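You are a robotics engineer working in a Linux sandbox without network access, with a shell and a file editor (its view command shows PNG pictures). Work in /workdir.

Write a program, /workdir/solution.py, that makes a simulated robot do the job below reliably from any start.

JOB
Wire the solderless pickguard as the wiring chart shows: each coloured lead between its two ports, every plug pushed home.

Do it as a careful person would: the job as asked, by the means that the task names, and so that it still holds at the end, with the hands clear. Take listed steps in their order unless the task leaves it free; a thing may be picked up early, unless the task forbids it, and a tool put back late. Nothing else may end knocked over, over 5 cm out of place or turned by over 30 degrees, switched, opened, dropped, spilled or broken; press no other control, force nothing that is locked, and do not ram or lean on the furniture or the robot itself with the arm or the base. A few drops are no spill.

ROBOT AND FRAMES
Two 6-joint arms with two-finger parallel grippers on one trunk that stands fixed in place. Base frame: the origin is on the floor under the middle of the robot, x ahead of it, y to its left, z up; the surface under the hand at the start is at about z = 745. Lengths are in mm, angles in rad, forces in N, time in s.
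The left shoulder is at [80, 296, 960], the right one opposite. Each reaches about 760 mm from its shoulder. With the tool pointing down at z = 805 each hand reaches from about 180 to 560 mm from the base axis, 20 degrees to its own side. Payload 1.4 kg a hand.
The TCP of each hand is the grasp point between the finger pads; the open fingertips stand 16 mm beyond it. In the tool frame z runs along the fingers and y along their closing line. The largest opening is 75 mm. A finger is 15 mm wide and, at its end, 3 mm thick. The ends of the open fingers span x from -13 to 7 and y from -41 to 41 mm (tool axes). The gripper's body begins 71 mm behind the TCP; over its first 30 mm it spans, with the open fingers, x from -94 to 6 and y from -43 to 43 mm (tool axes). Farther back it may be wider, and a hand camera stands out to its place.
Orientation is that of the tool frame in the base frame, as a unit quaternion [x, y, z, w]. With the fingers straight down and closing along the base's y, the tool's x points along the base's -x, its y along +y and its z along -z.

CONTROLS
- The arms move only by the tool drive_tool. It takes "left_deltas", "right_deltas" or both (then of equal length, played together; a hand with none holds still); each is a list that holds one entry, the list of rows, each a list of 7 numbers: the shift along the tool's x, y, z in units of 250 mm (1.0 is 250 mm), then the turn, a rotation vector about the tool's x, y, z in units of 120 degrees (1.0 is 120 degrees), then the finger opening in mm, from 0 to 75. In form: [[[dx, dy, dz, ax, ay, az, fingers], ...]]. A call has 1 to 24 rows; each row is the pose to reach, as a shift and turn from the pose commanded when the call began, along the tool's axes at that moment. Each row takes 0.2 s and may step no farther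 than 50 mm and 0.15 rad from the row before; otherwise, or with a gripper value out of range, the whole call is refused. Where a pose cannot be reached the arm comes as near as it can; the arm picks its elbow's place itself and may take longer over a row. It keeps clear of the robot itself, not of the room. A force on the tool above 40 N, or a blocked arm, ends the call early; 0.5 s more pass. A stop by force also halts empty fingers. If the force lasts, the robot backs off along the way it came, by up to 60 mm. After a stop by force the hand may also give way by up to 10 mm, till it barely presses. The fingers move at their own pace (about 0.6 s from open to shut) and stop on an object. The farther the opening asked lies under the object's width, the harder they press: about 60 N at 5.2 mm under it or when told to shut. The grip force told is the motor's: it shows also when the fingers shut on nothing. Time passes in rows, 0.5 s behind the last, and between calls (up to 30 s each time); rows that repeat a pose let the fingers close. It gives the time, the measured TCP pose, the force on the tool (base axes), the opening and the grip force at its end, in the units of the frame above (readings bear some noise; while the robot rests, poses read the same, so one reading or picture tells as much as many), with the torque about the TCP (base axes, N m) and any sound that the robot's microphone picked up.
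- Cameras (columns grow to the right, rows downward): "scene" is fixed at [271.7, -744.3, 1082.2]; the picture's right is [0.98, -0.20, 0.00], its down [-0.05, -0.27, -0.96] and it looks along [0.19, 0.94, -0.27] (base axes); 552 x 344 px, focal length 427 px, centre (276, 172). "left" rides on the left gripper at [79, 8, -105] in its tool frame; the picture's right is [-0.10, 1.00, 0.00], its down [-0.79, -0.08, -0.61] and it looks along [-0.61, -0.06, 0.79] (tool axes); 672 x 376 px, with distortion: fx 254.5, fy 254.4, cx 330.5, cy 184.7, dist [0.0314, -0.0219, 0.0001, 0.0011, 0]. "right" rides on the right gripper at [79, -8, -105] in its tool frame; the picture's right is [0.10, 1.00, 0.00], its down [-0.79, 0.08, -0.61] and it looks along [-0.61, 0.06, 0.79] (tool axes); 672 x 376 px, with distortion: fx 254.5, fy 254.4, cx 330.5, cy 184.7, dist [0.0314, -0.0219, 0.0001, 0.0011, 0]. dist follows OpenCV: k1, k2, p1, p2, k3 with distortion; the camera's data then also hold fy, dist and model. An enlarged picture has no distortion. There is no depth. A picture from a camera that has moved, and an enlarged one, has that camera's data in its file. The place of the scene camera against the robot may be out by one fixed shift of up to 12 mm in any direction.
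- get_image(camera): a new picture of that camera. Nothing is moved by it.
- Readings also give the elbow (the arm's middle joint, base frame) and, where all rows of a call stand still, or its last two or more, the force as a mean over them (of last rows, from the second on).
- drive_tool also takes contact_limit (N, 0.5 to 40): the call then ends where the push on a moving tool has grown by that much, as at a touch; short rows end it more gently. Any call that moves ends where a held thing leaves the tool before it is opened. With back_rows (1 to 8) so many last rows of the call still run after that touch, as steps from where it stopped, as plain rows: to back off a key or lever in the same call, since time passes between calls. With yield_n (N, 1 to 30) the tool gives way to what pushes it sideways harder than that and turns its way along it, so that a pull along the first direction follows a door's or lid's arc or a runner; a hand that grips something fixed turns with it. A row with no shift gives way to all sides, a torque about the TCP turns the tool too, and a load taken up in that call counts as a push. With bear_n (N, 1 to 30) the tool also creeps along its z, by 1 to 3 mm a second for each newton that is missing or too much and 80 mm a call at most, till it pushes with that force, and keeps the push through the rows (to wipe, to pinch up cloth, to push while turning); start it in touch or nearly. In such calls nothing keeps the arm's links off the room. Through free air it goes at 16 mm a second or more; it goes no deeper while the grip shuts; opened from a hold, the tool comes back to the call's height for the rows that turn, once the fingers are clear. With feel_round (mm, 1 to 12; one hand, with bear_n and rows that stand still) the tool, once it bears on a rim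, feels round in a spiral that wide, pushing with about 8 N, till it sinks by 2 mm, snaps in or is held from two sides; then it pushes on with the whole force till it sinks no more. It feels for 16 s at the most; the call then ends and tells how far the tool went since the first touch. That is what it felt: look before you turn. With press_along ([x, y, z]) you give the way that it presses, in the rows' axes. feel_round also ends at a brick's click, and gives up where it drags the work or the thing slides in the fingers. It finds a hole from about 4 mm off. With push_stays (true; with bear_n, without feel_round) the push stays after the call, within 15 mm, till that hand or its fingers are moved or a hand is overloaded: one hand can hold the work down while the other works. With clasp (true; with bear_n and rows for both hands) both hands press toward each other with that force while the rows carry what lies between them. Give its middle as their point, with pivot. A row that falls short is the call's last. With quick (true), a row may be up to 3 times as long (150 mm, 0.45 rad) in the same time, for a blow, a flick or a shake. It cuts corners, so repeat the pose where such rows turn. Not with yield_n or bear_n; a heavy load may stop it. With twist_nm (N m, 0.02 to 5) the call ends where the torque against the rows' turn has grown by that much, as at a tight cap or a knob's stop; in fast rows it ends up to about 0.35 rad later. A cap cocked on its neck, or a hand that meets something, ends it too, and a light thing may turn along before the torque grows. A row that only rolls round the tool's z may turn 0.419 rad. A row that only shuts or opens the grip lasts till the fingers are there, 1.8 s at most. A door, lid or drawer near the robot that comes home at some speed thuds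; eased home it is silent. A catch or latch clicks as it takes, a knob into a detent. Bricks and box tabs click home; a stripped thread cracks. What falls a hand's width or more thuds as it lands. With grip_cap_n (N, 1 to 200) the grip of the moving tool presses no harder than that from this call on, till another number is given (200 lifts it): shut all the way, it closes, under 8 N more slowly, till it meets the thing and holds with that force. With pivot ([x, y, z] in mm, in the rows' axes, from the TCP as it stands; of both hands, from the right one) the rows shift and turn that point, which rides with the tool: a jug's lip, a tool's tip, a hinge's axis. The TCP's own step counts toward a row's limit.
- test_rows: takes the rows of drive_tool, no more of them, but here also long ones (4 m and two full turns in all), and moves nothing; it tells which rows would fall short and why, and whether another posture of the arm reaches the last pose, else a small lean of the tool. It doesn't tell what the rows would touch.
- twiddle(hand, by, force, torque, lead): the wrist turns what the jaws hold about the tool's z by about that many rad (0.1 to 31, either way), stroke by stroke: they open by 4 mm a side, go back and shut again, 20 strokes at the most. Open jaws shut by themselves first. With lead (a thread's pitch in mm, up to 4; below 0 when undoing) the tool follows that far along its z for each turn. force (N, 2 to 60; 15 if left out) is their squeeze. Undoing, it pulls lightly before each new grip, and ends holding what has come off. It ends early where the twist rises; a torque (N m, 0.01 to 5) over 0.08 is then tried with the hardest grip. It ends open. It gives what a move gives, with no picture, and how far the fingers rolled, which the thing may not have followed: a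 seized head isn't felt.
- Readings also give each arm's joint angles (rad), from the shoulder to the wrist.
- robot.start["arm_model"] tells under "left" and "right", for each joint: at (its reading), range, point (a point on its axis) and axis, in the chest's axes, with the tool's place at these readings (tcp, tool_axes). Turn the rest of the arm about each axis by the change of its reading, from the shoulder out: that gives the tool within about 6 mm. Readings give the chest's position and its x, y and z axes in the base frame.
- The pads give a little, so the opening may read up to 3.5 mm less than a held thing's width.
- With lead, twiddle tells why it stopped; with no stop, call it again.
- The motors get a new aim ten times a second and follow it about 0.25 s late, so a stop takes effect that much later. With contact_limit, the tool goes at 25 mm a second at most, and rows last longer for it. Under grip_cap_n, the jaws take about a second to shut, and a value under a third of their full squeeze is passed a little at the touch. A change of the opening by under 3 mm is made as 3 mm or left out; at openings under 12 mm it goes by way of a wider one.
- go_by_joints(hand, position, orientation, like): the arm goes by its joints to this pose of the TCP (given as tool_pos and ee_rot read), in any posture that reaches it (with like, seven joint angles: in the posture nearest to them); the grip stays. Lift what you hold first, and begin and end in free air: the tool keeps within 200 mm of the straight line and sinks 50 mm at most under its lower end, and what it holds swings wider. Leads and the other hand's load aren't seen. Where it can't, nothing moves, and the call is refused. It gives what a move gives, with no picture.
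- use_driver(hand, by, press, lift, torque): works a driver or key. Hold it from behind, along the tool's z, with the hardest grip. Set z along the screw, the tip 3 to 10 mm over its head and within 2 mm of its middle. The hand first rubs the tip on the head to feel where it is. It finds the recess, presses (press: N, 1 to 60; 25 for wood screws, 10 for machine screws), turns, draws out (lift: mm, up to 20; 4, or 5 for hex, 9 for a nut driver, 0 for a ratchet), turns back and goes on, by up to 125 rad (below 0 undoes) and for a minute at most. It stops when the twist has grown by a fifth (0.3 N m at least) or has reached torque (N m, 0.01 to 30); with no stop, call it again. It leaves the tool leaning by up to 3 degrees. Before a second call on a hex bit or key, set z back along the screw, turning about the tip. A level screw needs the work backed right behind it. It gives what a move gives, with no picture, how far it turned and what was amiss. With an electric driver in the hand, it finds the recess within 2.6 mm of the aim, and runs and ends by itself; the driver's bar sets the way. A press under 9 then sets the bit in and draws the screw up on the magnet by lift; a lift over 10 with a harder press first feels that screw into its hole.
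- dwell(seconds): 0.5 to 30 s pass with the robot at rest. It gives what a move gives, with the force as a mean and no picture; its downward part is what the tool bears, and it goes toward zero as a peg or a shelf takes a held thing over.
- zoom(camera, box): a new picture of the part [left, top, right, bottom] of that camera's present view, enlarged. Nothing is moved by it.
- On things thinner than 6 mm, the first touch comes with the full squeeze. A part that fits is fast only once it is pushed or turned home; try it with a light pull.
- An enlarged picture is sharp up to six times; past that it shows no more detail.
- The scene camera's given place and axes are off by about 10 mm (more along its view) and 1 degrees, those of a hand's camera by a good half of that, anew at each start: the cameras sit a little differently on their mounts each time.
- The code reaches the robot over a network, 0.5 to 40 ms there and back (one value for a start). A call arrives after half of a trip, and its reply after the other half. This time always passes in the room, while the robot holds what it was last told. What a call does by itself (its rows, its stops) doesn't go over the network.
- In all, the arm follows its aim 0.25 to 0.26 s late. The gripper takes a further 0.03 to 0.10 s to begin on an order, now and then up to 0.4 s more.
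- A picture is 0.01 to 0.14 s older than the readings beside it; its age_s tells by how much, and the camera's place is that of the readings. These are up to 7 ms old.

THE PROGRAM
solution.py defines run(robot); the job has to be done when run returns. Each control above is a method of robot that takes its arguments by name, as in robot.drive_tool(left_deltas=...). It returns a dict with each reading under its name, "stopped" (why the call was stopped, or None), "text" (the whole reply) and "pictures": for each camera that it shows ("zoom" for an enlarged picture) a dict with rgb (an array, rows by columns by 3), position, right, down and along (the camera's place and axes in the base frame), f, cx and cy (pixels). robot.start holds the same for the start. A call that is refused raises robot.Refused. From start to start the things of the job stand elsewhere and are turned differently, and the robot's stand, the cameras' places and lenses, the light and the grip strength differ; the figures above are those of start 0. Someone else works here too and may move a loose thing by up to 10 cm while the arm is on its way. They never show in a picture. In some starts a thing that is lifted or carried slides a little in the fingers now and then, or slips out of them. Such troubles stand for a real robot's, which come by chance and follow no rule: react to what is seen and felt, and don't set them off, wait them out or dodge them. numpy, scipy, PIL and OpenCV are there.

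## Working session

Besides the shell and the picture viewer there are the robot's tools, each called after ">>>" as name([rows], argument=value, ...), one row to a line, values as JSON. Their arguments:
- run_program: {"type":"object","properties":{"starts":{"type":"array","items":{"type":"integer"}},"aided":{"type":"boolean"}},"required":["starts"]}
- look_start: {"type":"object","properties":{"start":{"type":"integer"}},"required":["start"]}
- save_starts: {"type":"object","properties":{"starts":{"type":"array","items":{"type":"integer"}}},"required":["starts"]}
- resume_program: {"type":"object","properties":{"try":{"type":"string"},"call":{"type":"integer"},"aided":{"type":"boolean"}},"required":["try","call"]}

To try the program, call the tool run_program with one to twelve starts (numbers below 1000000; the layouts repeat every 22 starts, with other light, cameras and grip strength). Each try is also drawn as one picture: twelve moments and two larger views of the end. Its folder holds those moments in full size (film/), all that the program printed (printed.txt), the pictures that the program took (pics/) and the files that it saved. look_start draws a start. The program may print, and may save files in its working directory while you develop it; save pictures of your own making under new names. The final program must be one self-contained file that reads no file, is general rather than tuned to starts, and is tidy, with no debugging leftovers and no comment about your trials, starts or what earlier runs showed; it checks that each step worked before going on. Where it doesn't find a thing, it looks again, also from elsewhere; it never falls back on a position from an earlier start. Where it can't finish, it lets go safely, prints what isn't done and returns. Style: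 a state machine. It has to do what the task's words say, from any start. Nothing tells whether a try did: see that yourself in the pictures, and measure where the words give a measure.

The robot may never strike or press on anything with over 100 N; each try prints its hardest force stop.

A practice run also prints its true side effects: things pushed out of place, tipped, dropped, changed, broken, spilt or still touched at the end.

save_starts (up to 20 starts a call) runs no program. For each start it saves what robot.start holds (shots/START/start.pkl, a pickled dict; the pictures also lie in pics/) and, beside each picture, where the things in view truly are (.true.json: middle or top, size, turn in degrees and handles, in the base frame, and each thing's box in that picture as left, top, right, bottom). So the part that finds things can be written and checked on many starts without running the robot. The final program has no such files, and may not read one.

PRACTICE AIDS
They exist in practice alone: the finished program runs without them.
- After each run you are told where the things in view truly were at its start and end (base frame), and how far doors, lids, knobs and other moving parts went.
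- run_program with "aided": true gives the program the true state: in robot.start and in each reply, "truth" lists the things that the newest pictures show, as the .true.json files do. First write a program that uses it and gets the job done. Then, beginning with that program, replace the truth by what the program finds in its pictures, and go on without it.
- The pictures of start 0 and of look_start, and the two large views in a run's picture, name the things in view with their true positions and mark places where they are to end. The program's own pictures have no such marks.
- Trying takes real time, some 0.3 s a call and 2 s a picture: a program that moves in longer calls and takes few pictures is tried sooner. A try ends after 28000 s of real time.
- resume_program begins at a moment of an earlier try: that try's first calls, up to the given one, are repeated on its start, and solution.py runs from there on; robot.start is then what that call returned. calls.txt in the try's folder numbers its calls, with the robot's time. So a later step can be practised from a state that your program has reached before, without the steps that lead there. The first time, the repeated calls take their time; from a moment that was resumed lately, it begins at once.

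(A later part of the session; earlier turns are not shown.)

View /workdir/tmp/m.png

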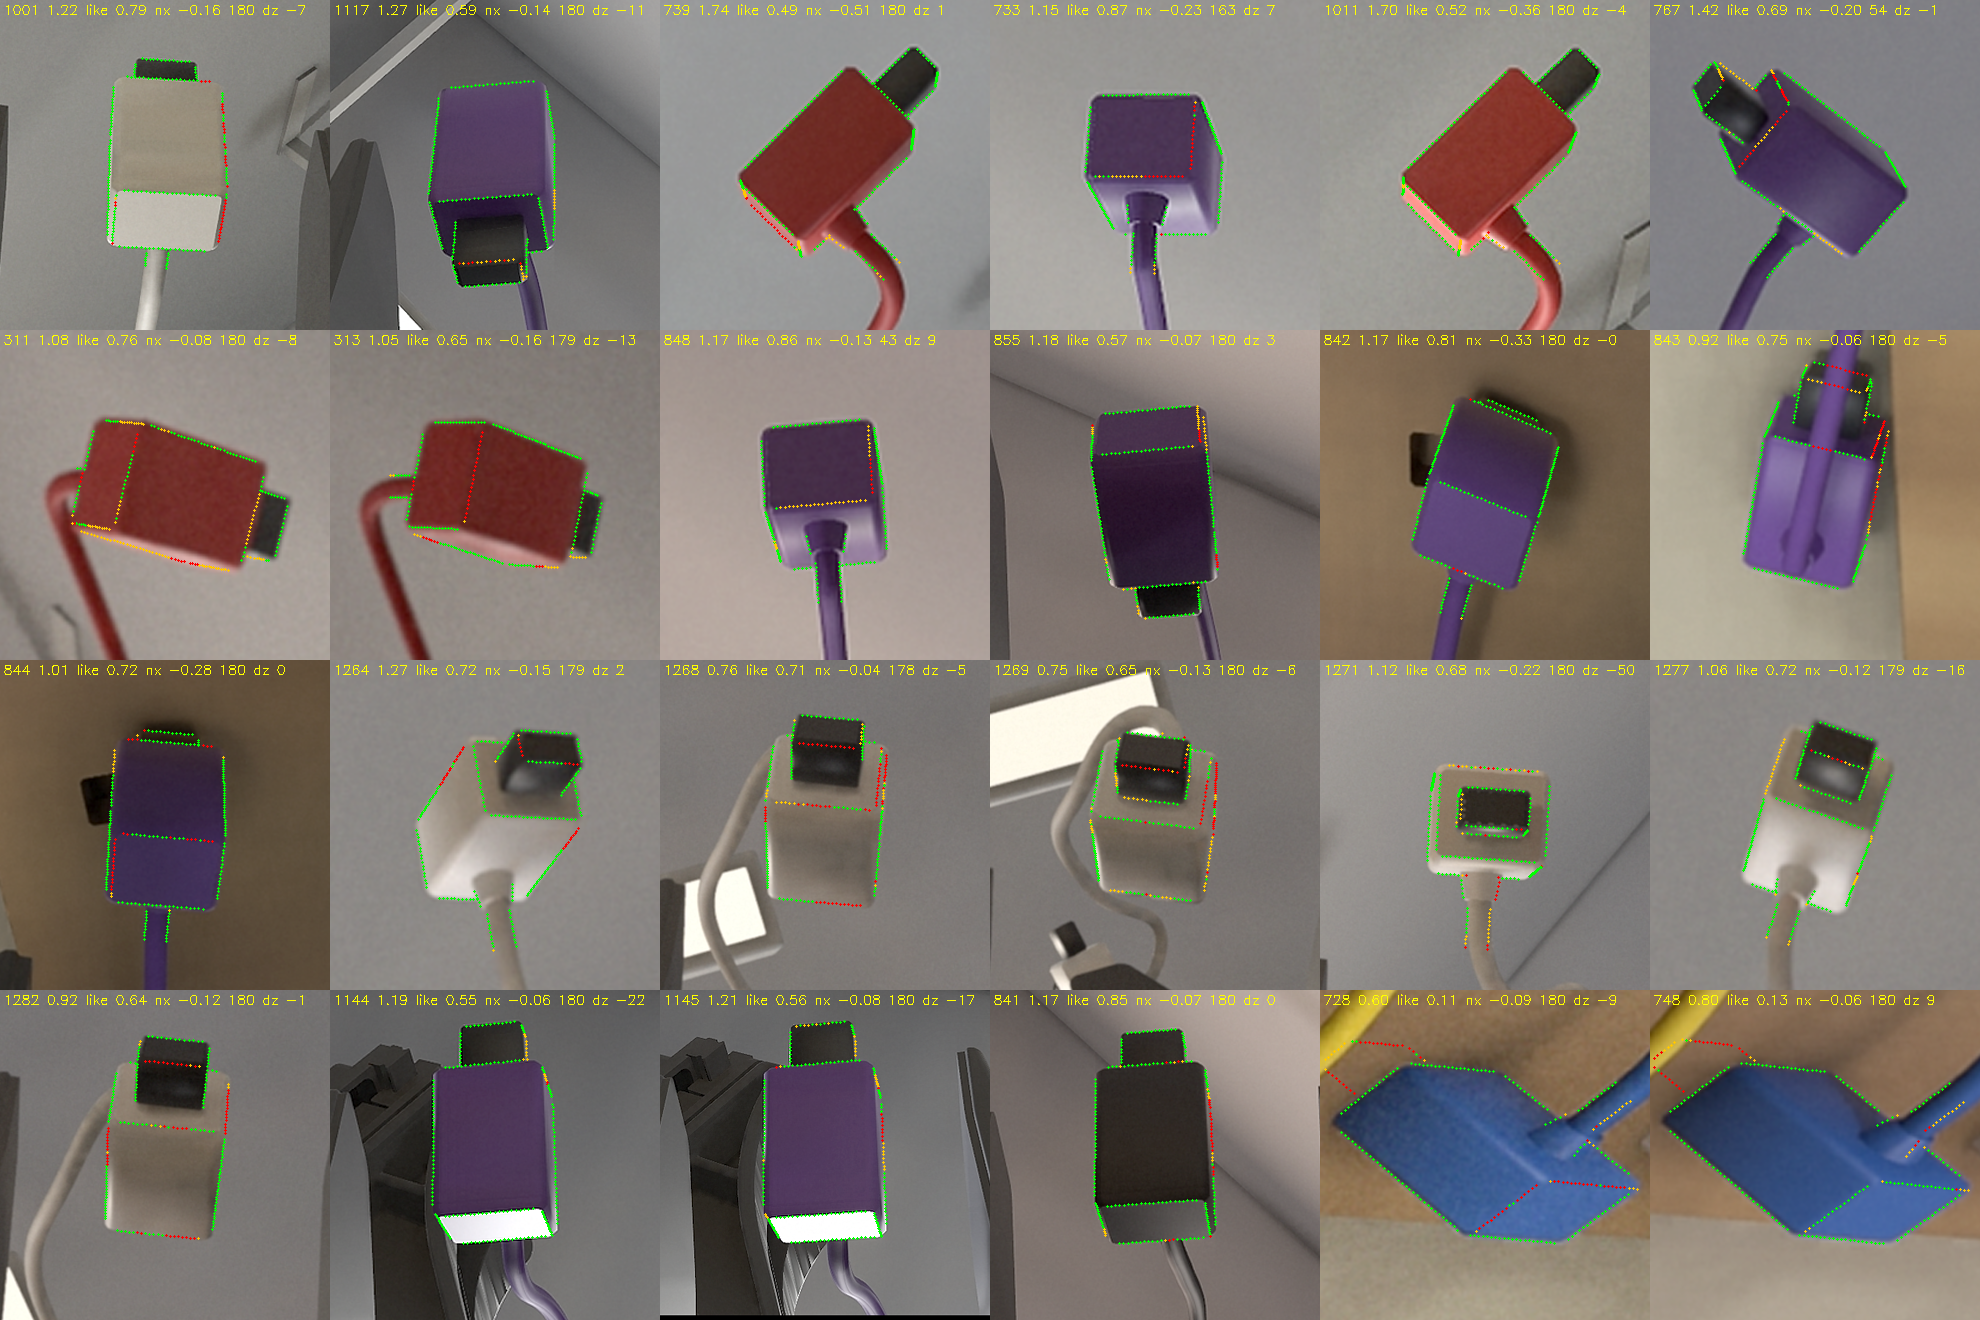

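```bash
cd /workdir && wc -l dev/*.py && cat dev/head.txt dev/geo.py dev/model.py dev/vision.py
```

```text
   128 dev/bench.py
    18 dev/dbg.py
    77 dev/devlog.py
   132 dev/geo.py
   277 dev/hand.py
   288 dev/machine.py
   215 dev/model.py
   315 dev/pair.py
   158 dev/plan.py
   196 dev/plugs.py
   254 dev/skills.py
   151 dev/vision.py
    64 dev/xp.py
  2273 total
"""Wire the solderless pickguard as its chart shows.

The hand cameras find the board, and fix each hand's true pose against it. One hand draws a plug
from the rack and lifts the lead; the other catches the hanging plug. Both plugs are then lined up
by sight and pushed home, one after the other. At the end every plug is looked at once more.
"""
import heapq
import re
from collections import Counter
from contextlib import contextmanager
from copy import copy
from enum import Enum
from functools import lru_cache, partial
from itertools import product

import cv2
import numpy as np
from numpy.lib.stride_tricks import sliding_window_view
from scipy.optimize import linear_sum_assignment
from scipy.spatial.distance import cdist
from scipy.spatial.transform import Rotation as Rot

# ---------------------------------------------------------------------------
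# Frames
# ---------------------------------------------------------------------------

DEGREE = np.pi / 180


def frame(R=None, p=(0, 0, 0)):
    T = np.eye(4)
    if R is not None:
        T[:3, :3] = R
    T[:3, 3] = p
    return T


def shift(x, y, z):
    return frame(p=(x, y, z))


def turn(axis, degrees):
    return frame(Rot.from_euler(axis, degrees, degrees=True).as_matrix())


def about(point, T):
    """The same motion, about another point than the origin."""
    return shift(*point) @ T @ shift(*-point)


def inv(T):
    return frame(T[:3, :3].T, -T[:3, :3].T @ T[:3, 3])


def apply(T, points):
    return np.asarray(points, float) @ T[:3, :3].T + T[:3, 3]


def twist(x):
    """The frame of a shift x[:3] and a rotation vector x[3:]."""
    return frame(Rot.from_rotvec(x[3:]).as_matrix(), x[:3])


def untwist(T):
    return np.r_[T[:3, 3], Rot.from_matrix(T[:3, :3]).as_rotvec()]


def blend(A, B, s):
    return A @ twist(untwist(inv(A) @ B) * s)


def unit(v):
    return v / np.maximum(np.linalg.norm(v, axis=-1, keepdims=True), 1e-9)


def angle(A, B):
    return float(np.degrees(np.linalg.norm(untwist(inv(A) @ B)[3:])))


class Chain:
    """The six moving joints of one arm, in the base frame."""

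    def __init__(self, model, reading):
        chest = frame(np.array(reading["chest axes"]).T, reading["chest position"])
        self.used = [i for i, (lo, hi) in enumerate(model["range"]) if hi > lo]
        self.at = np.array(model["at"])[self.used]
        self.low, self.high = np.array(model["range"])[self.used].T
        self.points = apply(chest, np.array(model["point"])[self.used])
        self.axes = unit(np.array(model["axis"])[self.used] @ chest[:3, :3].T)
        tool = Rot.from_matrix(np.array(model["tool_axes"]).T).as_matrix()
        self.tool = chest @ frame(tool, model["tcp"])
        self.cross = [np.cross(np.eye(3), a) for a in self.axes]

    def links(self, q):
        """The tool's frame, and a point and the direction of each joint's axis."""
        T, points, axes = np.eye(4), [], []
        for point, axis, K, a in zip(self.points, self.axes, self.cross, q - self.at):
            points.append(apply(T, point))
            axes.append(T[:3, :3] @ axis)
            R = np.eye(3) + np.sin(a) * K + (1 - np.cos(a)) * K @ K
            T = T @ frame(R, point - R @ point)
        return T @ self.tool, np.array(points), np.array(axes)

    def forward(self, q):
        """The tool's frame, and its Jacobian in base axes."""
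        T, points, axes = self.links(q)
        return T, np.vstack([np.cross(axes, T[:3, 3] - points).T, axes.T])

    def inverse(self, goal, q):
        """The joint angles, starting from q, that come nearest to a tool frame, and whether they reach it."""
        scale = np.array([1, 1, 1, 200, 200, 200])
        for _ in range(25):
            T, J = self.forward(q)
            miss = np.r_[goal[:3, 3] - T[:3, 3], Rot.from_matrix(goal[:3, :3] @ T[:3, :3].T).as_rotvec()] * scale
            if np.linalg.norm(miss) < 0.005:
                return q, True
            J = J * scale[:, None]
            step = np.linalg.solve(J.T @ J + 4 * np.eye(6), J.T @ miss)
            q = np.clip(q + step * min(1, 0.4 / np.abs(step).max()), self.low, self.high)
        return q, False

    def room(self, goal, q):
        """How far the joints are from their ends, and the elbow from straight, in rad; negative if out of reach."""
        q, reached = self.inverse(goal, q)
        return min(*(q - self.low), *(self.high - q), q[2] - 0.5) if reached else -1.0

    def faults(self, q):
        """How the usual faults of a soft arm shift and turn the tool, in its own axes: one column each."""
        T, points, axes = self.links(q)
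        masses = [(1.2, (points[1] + points[2]) / 2, 2), (1.2, (points[2] + points[3]) / 2, 3),
                  (0.5, points[3], 4), (1.0, apply(T, (-44, 0, -110)), 6)]
        torque = sum(kg * (np.cross(at - points, (0, 0, -0.00981)) * axes).sum(1) * (np.arange(6) < carriers)
                     for kg, at, carriers in masses)
        to_tool = np.kron(np.eye(2), T[:3, :3].T)
        J = to_tool @ np.vstack([np.cross(axes, T[:3, 3] - points).T, axes.T]) * DEGREE
        stand = to_tool @ np.block([[np.eye(3), -np.cross(np.eye(3), T[:3, 3] - (420, 0, 780))], [np.zeros((3, 3)), np.eye(3)]])
        return np.hstack([J * 1.5, J * torque * (0, 0.15, 0.25, 0.7, 1, 1), J * (q - self.at) * 0.3,
                          stand * (12, 12, 12, DEGREE, DEGREE, 3 * DEGREE), np.diag([4, 4, 4, DEGREE, DEGREE, DEGREE])])
from geo import *

# ---------------------------------------------------------------------------
# The parts, in mm. The board's frame has its origin on the bench top, midway
# between the two racks, with x along the racked leads and z up.
# ---------------------------------------------------------------------------

PORTS = {
    "SELECTOR N": (-37, 99), "SELECTOR M": (-37, 71), "SELECTOR B": (-37, 43), "SELECTOR OUT": (-37, 15),
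    "NECK": (20, 90), "MIDDLE": (20, 32), "BRIDGE": (20, -26),
    "VOLUME IN": (-20, -24), "VOLUME OUT": (-20, -52), "VOLUME TONE": (-53, -38),
    "TREBLE IN": (-57, -81), "TREBLE OUT": (-57, -109), "BASS": (-101, -123),
    "JACK SIG": (22, -106), "JACK 9V": (22, -134), "BATTERY": (64, -120),
}
CHART = {
    "white": ("NECK", "SELECTOR N"), "yellow": ("MIDDLE", "SELECTOR M"), "red": ("BRIDGE", "SELECTOR B"),
    "blue": ("SELECTOR OUT", "VOLUME IN"), "green": ("VOLUME TONE", "TREBLE IN"), "orange": ("TREBLE OUT", "BASS"),
    "purple": ("VOLUME OUT", "JACK SIG"), "black": ("BATTERY", "JACK 9V"),
}
COLOURS = {
    "white": (0.93, 0.93, 0.97), "yellow": (0.99, 0.82, 0.19), "red": (0.69, 0.19, 0.17), "blue": (0.22, 0.36, 0.68),
    "green": (0.26, 0.47, 0.25), "orange": (0.93, 0.49, 0.17), "purple": (0.43, 0.26, 0.53),
    "black": (0.22, 0.18, 0.17), "wood": (0.74, 0.57, 0.41),
}
CIRCUIT_BOARDS = [(-68, -26, 2, 112), (-79, -11, -65, -11), (-86, -46, -121, -69), (-120, -90, -140, -106),
                  (-9, 33, -147, -93)]
RACK_ROWS, RACK_ENDS = (205, 243, 281, 319, -205, -243, -281, -319), (-80, 80)
PORT_TOP, DECK, RACK_TOP, BASE_TOP = 57.1, 46.65, 14.0, 10.0
RACK_HOLES = {f"rack {x:+d} {y:+d}": (x, y) for y in RACK_ROWS for x in RACK_ENDS}
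HOLES = {**{name: np.array([*xy, PORT_TOP]) for name, xy in PORTS.items()},
         **{name: np.array([*xy, RACK_TOP]) for name, xy in RACK_HOLES.items()}}

# A plug's frame lies under its body, with x toward the cord and the nose down.
NOSE, BODY, CORD = 7.0, 17.0, 147.5
BOOT, MIDDLE = np.array([7.5, 0.0, 12.0]), np.array([0.0, 0.0, 8.5])
STRAIGHT = unit(np.array([1.0, 0.0, 0.17]))

DARK, LIGHT, ANY = (0.33, 0.33, 0.33), (-0.33, -0.33, -0.33), (0.0, 0.0, 0.0)
GREEN, WHITE, WOOD = (1.0, -0.4, 0.0), (-0.7, 0.3, -0.3), (-0.6, 0.0, 1.2)
UP = np.array([0.0, 0.0, 1.0])


class Edges:
    """Points along edges. One shows where the eye is before its face `front` and behind its face `back`.

    `out` points away from the part, `round` is the edge's radius, and `colour` weighs the change of
    red, green and blue on the way out.
    """

    FIELDS = ("point", "along", "out", "front", "back", "round", "colour")

    def __init__(self, *arrays):
        for name, array in zip(self.FIELDS, arrays):
            setattr(self, name, np.asarray(array, float))

    def __len__(self):
        return len(self.point)

    def __getitem__(self, which):
        return Edges(*(getattr(self, name)[which] for name in self.FIELDS))

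    @classmethod
    def join(cls, parts):
        return cls(*(np.concatenate([getattr(part, name) for part in parts]) for name in cls.FIELDS))

    @classmethod
    def line(cls, a, b, out, colour, step, front=None, back=None, radius=0.0):
        a, b = np.array(a, float), np.array(b, float)
        n = max(1, round(np.linalg.norm(b - a) / step))
        points = a + (np.arange(n)[:, None] + 0.5) / n * (b - a)
        same = (unit(b - a), out, np.zeros(3) if front is None else front, np.zeros(3) if back is None else back)
        return cls(points, *(np.tile(v, (n, 1)) for v in same), np.full(n, radius), np.tile(colour, (n, 1)))

    @classmethod
    def rim(cls, x0, x1, y0, y1, z, colour, step, margin, side=0):
        """A level rectangle: all of it (side 0), or where its walls are hidden (1) or seen (-1)."""
        parts = []
        for a, b, out in (((x0, y0 + margin), (x0, y1 - margin), (-1, 0, 0)), ((x1, y0 + margin), (x1, y1 - margin), (1, 0, 0)),
                          ((x0 + margin, y0), (x1 - margin, y0), (0, -1, 0)), ((x0 + margin, y1), (x1 - margin, y1), (0, 1, 0))):
            parts.append(cls.line((*a, z), (*b, z), out, colour, step, UP, side * np.array(out)))
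        return cls.join(parts)

    @classmethod
    def box(cls, bounds, colour, step, radius=0.0, margin=0.7):
        """The outline of a box, from whichever side it is seen."""
        ends = np.reshape(bounds, (3, 2)) + [radius, -radius]
        parts = []
        for k in range(3):
            i, j = (k + 1) % 3, (k + 2) % 3
            for si, sj in ((0, 0), (0, 1), (1, 0), (1, 1)):
                a, b = np.zeros(3), np.zeros(3)
                a[[i, j, k]] = ends[i, si], ends[j, sj], ends[k, 0] + margin
                b[[i, j, k]] = ends[i, si], ends[j, sj], ends[k, 1] - margin
                m, n = np.eye(3)[i] * (2 * si - 1), np.eye(3)[j] * (2 * sj - 1)
                if b[k] > a[k]:
                    parts += [cls.line(a, b, m + n, colour, step, f, g, radius) for f, g in ((m, n), (n, m))]
        return cls.join(parts)

    @property
    def surface(self):
        return self.point + unit(self.out) * self.round[:, None]

    def moved(self, T):
        R = T[:3, :3].T
        return Edges(apply(T, self.point), self.along @ R, self.out @ R, self.front @ R, self.back @ R,
                     self.round, self.colour)

    def seen_from(self, eye):
        view = eye - self.point
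        return self[((self.front * view).sum(1) >= 0) & ((self.back * view).sum(1) <= 0)]


def behind(points, eye, boxes, gap=1.5):
    """Which points have one of the boxes (rows of x0, x1, y0, y1, z0, z1) between them and the eye."""
    ray = eye - points + 1e-6
    start = (points + unit(ray) * gap)[:, None]
    t0, t1 = (boxes[:, 0::2] - start) / ray[:, None], (boxes[:, 1::2] - start) / ray[:, None]
    return (np.maximum(t0, t1).min(2) > np.maximum(np.minimum(t0, t1).max(2), 0)).any(1)


def board_model():
    """The edges of the fixed parts, and the boxes that may hide them."""
    edges, boxes = [], []
    for x, y in PORTS.values():
        boxes.append((x - 7.35, x + 7.35, y - 8.35, y + 8.35, DECK - 0.6, PORT_TOP))
        edges.append(Edges.box(boxes[-1], WHITE, 2.2, 0.6))
        edges.append(Edges.rim(x - 2.7, x + 2.7, y - 4.03, y + 4.03, PORT_TOP + 0.2, DARK, 0.9, 0.7))
    for x, y in RACK_HOLES.values():
        edges.append(Edges.rim(x - 3.25, x + 3.25, y - 4.75, y + 4.75, RACK_TOP, DARK, 1.2, 1.0))
    for outline in CIRCUIT_BOARDS:
        boxes.append((*outline, DECK - 1.6, DECK))
        edges.append(Edges.box(boxes[-1], GREEN, 3.5, margin=1.5))
    for name in ("NECK", "MIDDLE", "BRIDGE"):
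        y = PORTS[name][1]
        boxes.append((5, 79, y - 9, y + 9, DECK - 12, DECK))
        for s, x in ((-1, 10.8), (1, 73.2)):
            edges.append(Edges.line((11, y + 10 * s, DECK), (73, y + 10 * s, DECK), (0, s, 0), DARK, 4, UP, (0, s, 0)))
            for a in np.linspace(-1.3, 1.3, 8):
                out = np.array([s * np.cos(a), np.sin(a), 0])
                mid, half = (x, y, DECK) + 10 * out, np.cross(UP, out)
                edges.append(Edges.line(mid - half, mid + half, out, DARK, 4, UP, out))
    boxes.append((52, 117, -137, -103, BASE_TOP, DECK))
    edges.append(Edges.box(boxes[-1], DARK, 4, 1.0))
    for outline, top in (((-130, 122, -160, 160), BASE_TOP), ((-100, 100, 188, 336), RACK_TOP),
                         ((-100, 100, -336, -188), RACK_TOP)):
        boxes.append((*outline, 0, top))
        edges += [Edges.rim(*outline, top, WOOD, 4, 3, 1), Edges.rim(*outline, top, LIGHT, 4, 3, -1)]
    boxes += [(-75, 92, -68, 118, 31, 34), (-5, 29, -137, -103, BASE_TOP, DECK - 2)]
    return Edges.join(edges), np.array(boxes, float)


def finger_edges(opening):
    """The outline of the fingertips as the hand's camera sees it, in the tool's frame."""
    parts = []
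    for s in (-1, 1):
        y = s * opening / 2
        parts += [Edges.line((5, y, 16), (-4, y, 16), (0, -s, 0), DARK, 0.8),
                  Edges.line((-7, y + s * 0.1, 14), (-25, y + s * 0.1, -5), (0, -s, 0), DARK, 2),
                  Edges.line((6, y + s * 3.45, 13), (6, y + s * 7.1, -8), (0, s, 0), DARK, 1.2),
                  Edges.line((6.5, y + s * 0.7, 15.5), (6.5, y + s * 2.3, 15.5), (1, 0, 1), DARK, 0.25)]
    return Edges.join(parts)


def hand_hulls(opening):
    """Corner points of the two fingers and of the gripper's body, in the tool's frame."""
    finger = np.array([(7, 0, 16), (7, 3.5, 16), (-6, 0, 16), (-6, 3.5, 16), (7, 0, -55), (7, 21, -55),
                       (-75, 0, -55), (-75, 21, -55)]) + (0, opening / 2, 0)
    body = [(x, y, z) for x in (-94, 7) for y in (-60, 60) for z in (-52, -100)]
    return [finger, finger * (1, -1, 1), np.array(body, float)]


def hand_points(opening):
    """Points all over a gripper and its camera, in the tool's frame."""
    fingers = [(x, side * (opening / 2 + y), 16 - back) for back in range(0, 71, 14) for side in (-1, 1)
               for x in np.linspace(7, -6 - back, 2 + back // 14) for y in (0, 3.5 + back / 4)]
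    boxes = np.mgrid[-94:9:17, -51:52:17, -200:-55:18], np.mgrid[24:100:18, -34:35:17, -135:-80:18]
    return np.vstack([fingers, *(box.reshape(3, -1).T for box in boxes)])


def plug_body(bottom):
    return Edges.join([Edges.box((-5, 5, -6, 6, bottom, BODY - 0.2), ANY, STEP, 1.0, 0.2),
                       Edges.rim(-4.45, 4.45, -5.45, 5.45, BODY, ANY, STEP, 0.6, -1)])


def underside(x, y, z):
    return Edges.rim(-x, x, -y, y, -z, ANY, STEP, 0.4, -1).moved(turn("x", 180))


STEP = 0.45
STANDING_BODY = plug_body(0)
LOOSE_BODY = Edges.join([plug_body(-0.6), underside(4.4, 5.4, -0.6)])
LOOSE_NOSE = Edges.join([Edges.box((-2, 2, -3.5, 3.5, -NOSE, -0.4), ANY, STEP, 0.4, 0.1), underside(1.85, 3.35, -NOSE)])
PLUG_BOXES = np.array([(-4.8, 4.8, -5.8, 5.8, -0.6, BODY), (-2, 2, -3.5, 3.5, -NOSE, -0.6), (5, 12, -1.5, 1.5, 10.3, 13.3)])


def standing_plug(eye):
    """The edges that show of a plug whose nose is in a hole."""
    return STANDING_BODY.seen_from(eye)


def loose_plug(eye):
    """The edges that show of a free plug with the first piece of its cord. Those of its outline are round."""
    boot = BOOT - 0.3 * UP
    side = unit(np.cross((1, 0, 0), eye - boot))
    cord = Edges.join([Edges.line(boot + (a, 0, 0) + s * flare * side, boot + (b, 0, 0), s * side, ANY, STEP, radius=radius)
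                       for s in (-1, 1) for a, b, radius, flare in ((-2.2, 0.2, 1.8, 0.4), (1.2, 6, 1.25, 0))])
    return Edges.join([part[~behind(part.surface, eye, np.delete(PLUG_BOXES, k, 0), 0.1)]
                       for k, part in enumerate((LOOSE_BODY.seen_from(eye), LOOSE_NOSE.seen_from(eye), cord))])


def plug_outline(eye):
    """The outline of a free plug in a picture whose red shows the body and whose green the nose."""
    edges = loose_plug(eye)
    edges.colour = -np.eye(3)[(edges.point[:, 2] < 0) * 1]
    return edges[edges.round > 0]
from model import *

# ---------------------------------------------------------------------------
# Pictures, and fitting known edges to them
# ---------------------------------------------------------------------------


class Shot:
    """One picture, free of distortion. `read` is the camera's frame by the robot's readings."""

    def __init__(self, picture):
        self.rgb = np.ascontiguousarray(picture["rgb"])
        self.f = float(picture["f"])
        self.centre = np.array([picture["cx"], picture["cy"]]) - 0.5
        if picture.get("dist") is not None:
            K = np.array([[self.f, 0, self.centre[0]], [0, self.f, self.centre[1]], [0, 0, 1]])
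            self.rgb = cv2.undistort(self.rgb, K, np.array(picture["dist"], float))
        axes = np.array([picture["right"], picture["down"], picture["along"]]).T
        self.read = frame(Rot.from_matrix(axes).as_matrix(), picture["position"])
        self.height, self.width = self.rgb.shape[:2]
        self.smooth = cv2.GaussianBlur(self.rgb.astype(np.float32), (0, 0), 0.7)
        self.covered = np.zeros((self.height, self.width), np.uint8)
        self.known_slopes = {}

    def slopes(self, step):
        """The change of colour along the columns and the rows, over about so many pixels."""
        if step not in self.known_slopes:
            image = cv2.GaussianBlur(self.smooth, (0, 0), 0.7 * step)
            self.known_slopes[step] = [cv2.Sobel(image, -1, *d) * float(0.5 + 0.5 * step) for d in ((1, 0), (0, 1))]
        return self.known_slopes[step]

    def project(self, points):
        """Pixels of points given in the camera's frame."""
        return points[..., :2] / np.maximum(points[..., 2:], 1.0) * self.f + self.centre

    def inside(self, pixels, border=3):
        return ((pixels >= border) & (pixels < (self.width - 1 - border, self.height - 1 - border))).all(-1)

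    def silhouette(self, hulls, grow=0.0):
        """The mask of convex bodies, each given by its corners in the camera's frame."""
        mask = np.zeros_like(self.covered)
        for hull in hulls:
            corners = cv2.convexHull(np.round(self.project(hull) * 8).clip(-2e5, 2e5).astype(np.int32))
            cv2.fillConvexPoly(mask, corners, 1, shift=3)
            if grow >= 1:
                cv2.polylines(mask, [corners], True, 1, int(2 * grow), shift=3)
        return mask

    def sample(self, image, pixels):
        pixels = np.asarray(pixels, np.float32)
        return cv2.remap(image, pixels[..., 0], pixels[..., 1], cv2.INTER_LINEAR, borderMode=cv2.BORDER_REPLICATE)


class Trace:
    """Edges as they should lie in a picture whose camera has the given frame among them."""

    def __init__(self, shot, edges, camera):
        edges = edges.moved(inv(camera))
        pixels = shot.project(edges.point)
        keep = (edges.point[:, 2] > 20) & shot.inside(pixels)
        at = np.round(pixels[keep]).astype(int)
        keep[keep] = shot.covered[at[:, 1], at[:, 0]] == 0
        self.shot, self.edges, pixels = shot, edges[keep], pixels[keep]
        point = self.edges.point
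        along = unit(shot.project(point + 0.1 * self.edges.along) - pixels)
        normal = along[:, ::-1] * (1, -1)
        outward = ((shot.project(point + 0.1 * self.edges.out) - pixels) * normal).sum(1, keepdims=True)
        self.normal = normal * np.where(outward < 0, -1, 1)
        scale = shot.f / point[:, 2:]
        self.pixels = pixels + self.normal * self.edges.round[:, None] * scale
        pull = np.c_[self.normal, -(self.normal * point[:, :2]).sum(1) / point[:, 2]] * scale
        self.slope = np.c_[-pull, np.cross(pull, point)]

    def __len__(self):
        return len(self.pixels)

    def search(self, reach):
        """How far out the picture's edge lies at each point, in pixels, and how clear it is (0 to 1)."""
        steps = np.arange(-reach - 1, reach + 1.01, 0.5)
        across = self.pixels[:, None] + self.normal[:, None] * steps[:, None]
        side = self.normal[:, None, ::-1] * (1, -1)
        profile = sum(self.shot.sample(self.shot.smooth, across + k * side) for k in (-1, 0, 1)) / 3
        change = profile[:, 2:] - profile[:, :-2]
        colour = self.edges.colour[:, None]
        score = np.where(colour.any(2), (change * colour).sum(2), np.linalg.norm(change, axis=2) / 1.7)
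        steps, rows = steps[1:-1], np.arange(len(self))
        best = (score * np.exp(-0.5 * (steps / reach) ** 2))[:, 1:-1].argmax(1) + 1
        for _ in range(2):
            best = np.clip(best + (score[rows, best + 1] > score[rows, best]) * 1
                           - (score[rows, best - 1] > score[rows, best]), 1, len(steps) - 2)
        a, b, c = (score[rows, best + k] for k in (-1, 0, 1))
        peak = (b >= a) & (b >= c)
        offset = steps[best] + peak * 0.25 * (a - c) / np.minimum(a - 2 * b + c, -1e-6)
        return offset, peak * np.clip((b - 2.5) / 10, 0, 1)

    def match(self, reach, step):
        """How well the edges can be laid on the picture's by a shift of up to `reach` pixels, and that shift."""
        gx, gy = self.shot.slopes(step)
        some = slice(None, None, len(self) // 400 + 1)
        shifts = np.mgrid[-reach:reach + 0.1:step, -reach:reach + 0.1:step].reshape(2, -1).T
        at = self.pixels[some] + shifts[:, None]
        normal, colour = self.normal[some].astype(np.float32), self.edges.colour[some].astype(np.float32)
        change = self.shot.sample(gx, at) * normal[:, :1] + self.shot.sample(gy, at) * normal[:, 1:]
        score = np.where(colour.any(1), (change * colour).sum(2), np.linalg.norm(change, axis=2) / 1.7)
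        score = np.tanh(score / 60).mean(1)
        return score.max(), shifts[score.argmax()]

    def best_shift(self, reach):
        return self.match(reach, max(1.0, reach / 14))[1]


def doubt(pivot, mm, degrees):
    """The information of a camera frame that is known to `mm` at the frame `pivot` and to `degrees` about it."""
    back = inv(pivot)
    R, p = back[:3, :3], back[:3, 3]
    A = np.block([[R, np.cross(np.eye(3), p) @ R], [np.zeros((3, 3)), R]])
    sigma = np.r_[np.broadcast_to(mm, 3), np.radians(np.broadcast_to(degrees, 3))]
    return A.T @ (A / sigma[:, None] ** 2)


class Fit:
    """The camera frame that lays edges(eye) on the pictures, near a prior frame with the given information."""

    def __init__(self, shots, edges, prior, information, reaches, start=None):
        self.camera = prior if start is None else start
        self.good, self.count, self.traces = 0.0, 0, []
        for reach in reaches:
            visible = edges(self.camera[:3, 3])
            traces = [t for t in (Trace(shot, visible, self.camera) for shot in shots) if len(t)]
            if not traces:
                break
            offset, clear = np.hstack([trace.search(reach) for trace in traces])
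            slope = np.vstack([trace.slope for trace in traces])
            pull = information @ untwist(inv(self.camera) @ prior)
            step = np.zeros(6)
            for width in (1.0, 0.7, 0.5, 0.4, 0.33, 0.33):
                miss = offset - slope @ step
                weight = clear / (1 + (miss / (width * reach)) ** 2) ** 2
                step = np.linalg.solve((slope.T * weight) @ slope + information, (slope.T * weight) @ offset + pull)
            self.camera = self.camera @ twist(step)
            self.good, self.count = float(((clear > 0.1) & (np.abs(miss) < 0.9)).sum()), len(miss)
            self.traces, self.miss, self.clear = traces, miss, clear

    @property
    def share(self):
        return self.good / max(self.count, 1)


def slid(camera, shot, pixels, depth):
    """The camera frame, moved so that things at that depth shift by so many pixels."""
    return camera @ shift(*(-np.asarray(pixels) * depth / shot.f), 0)
```

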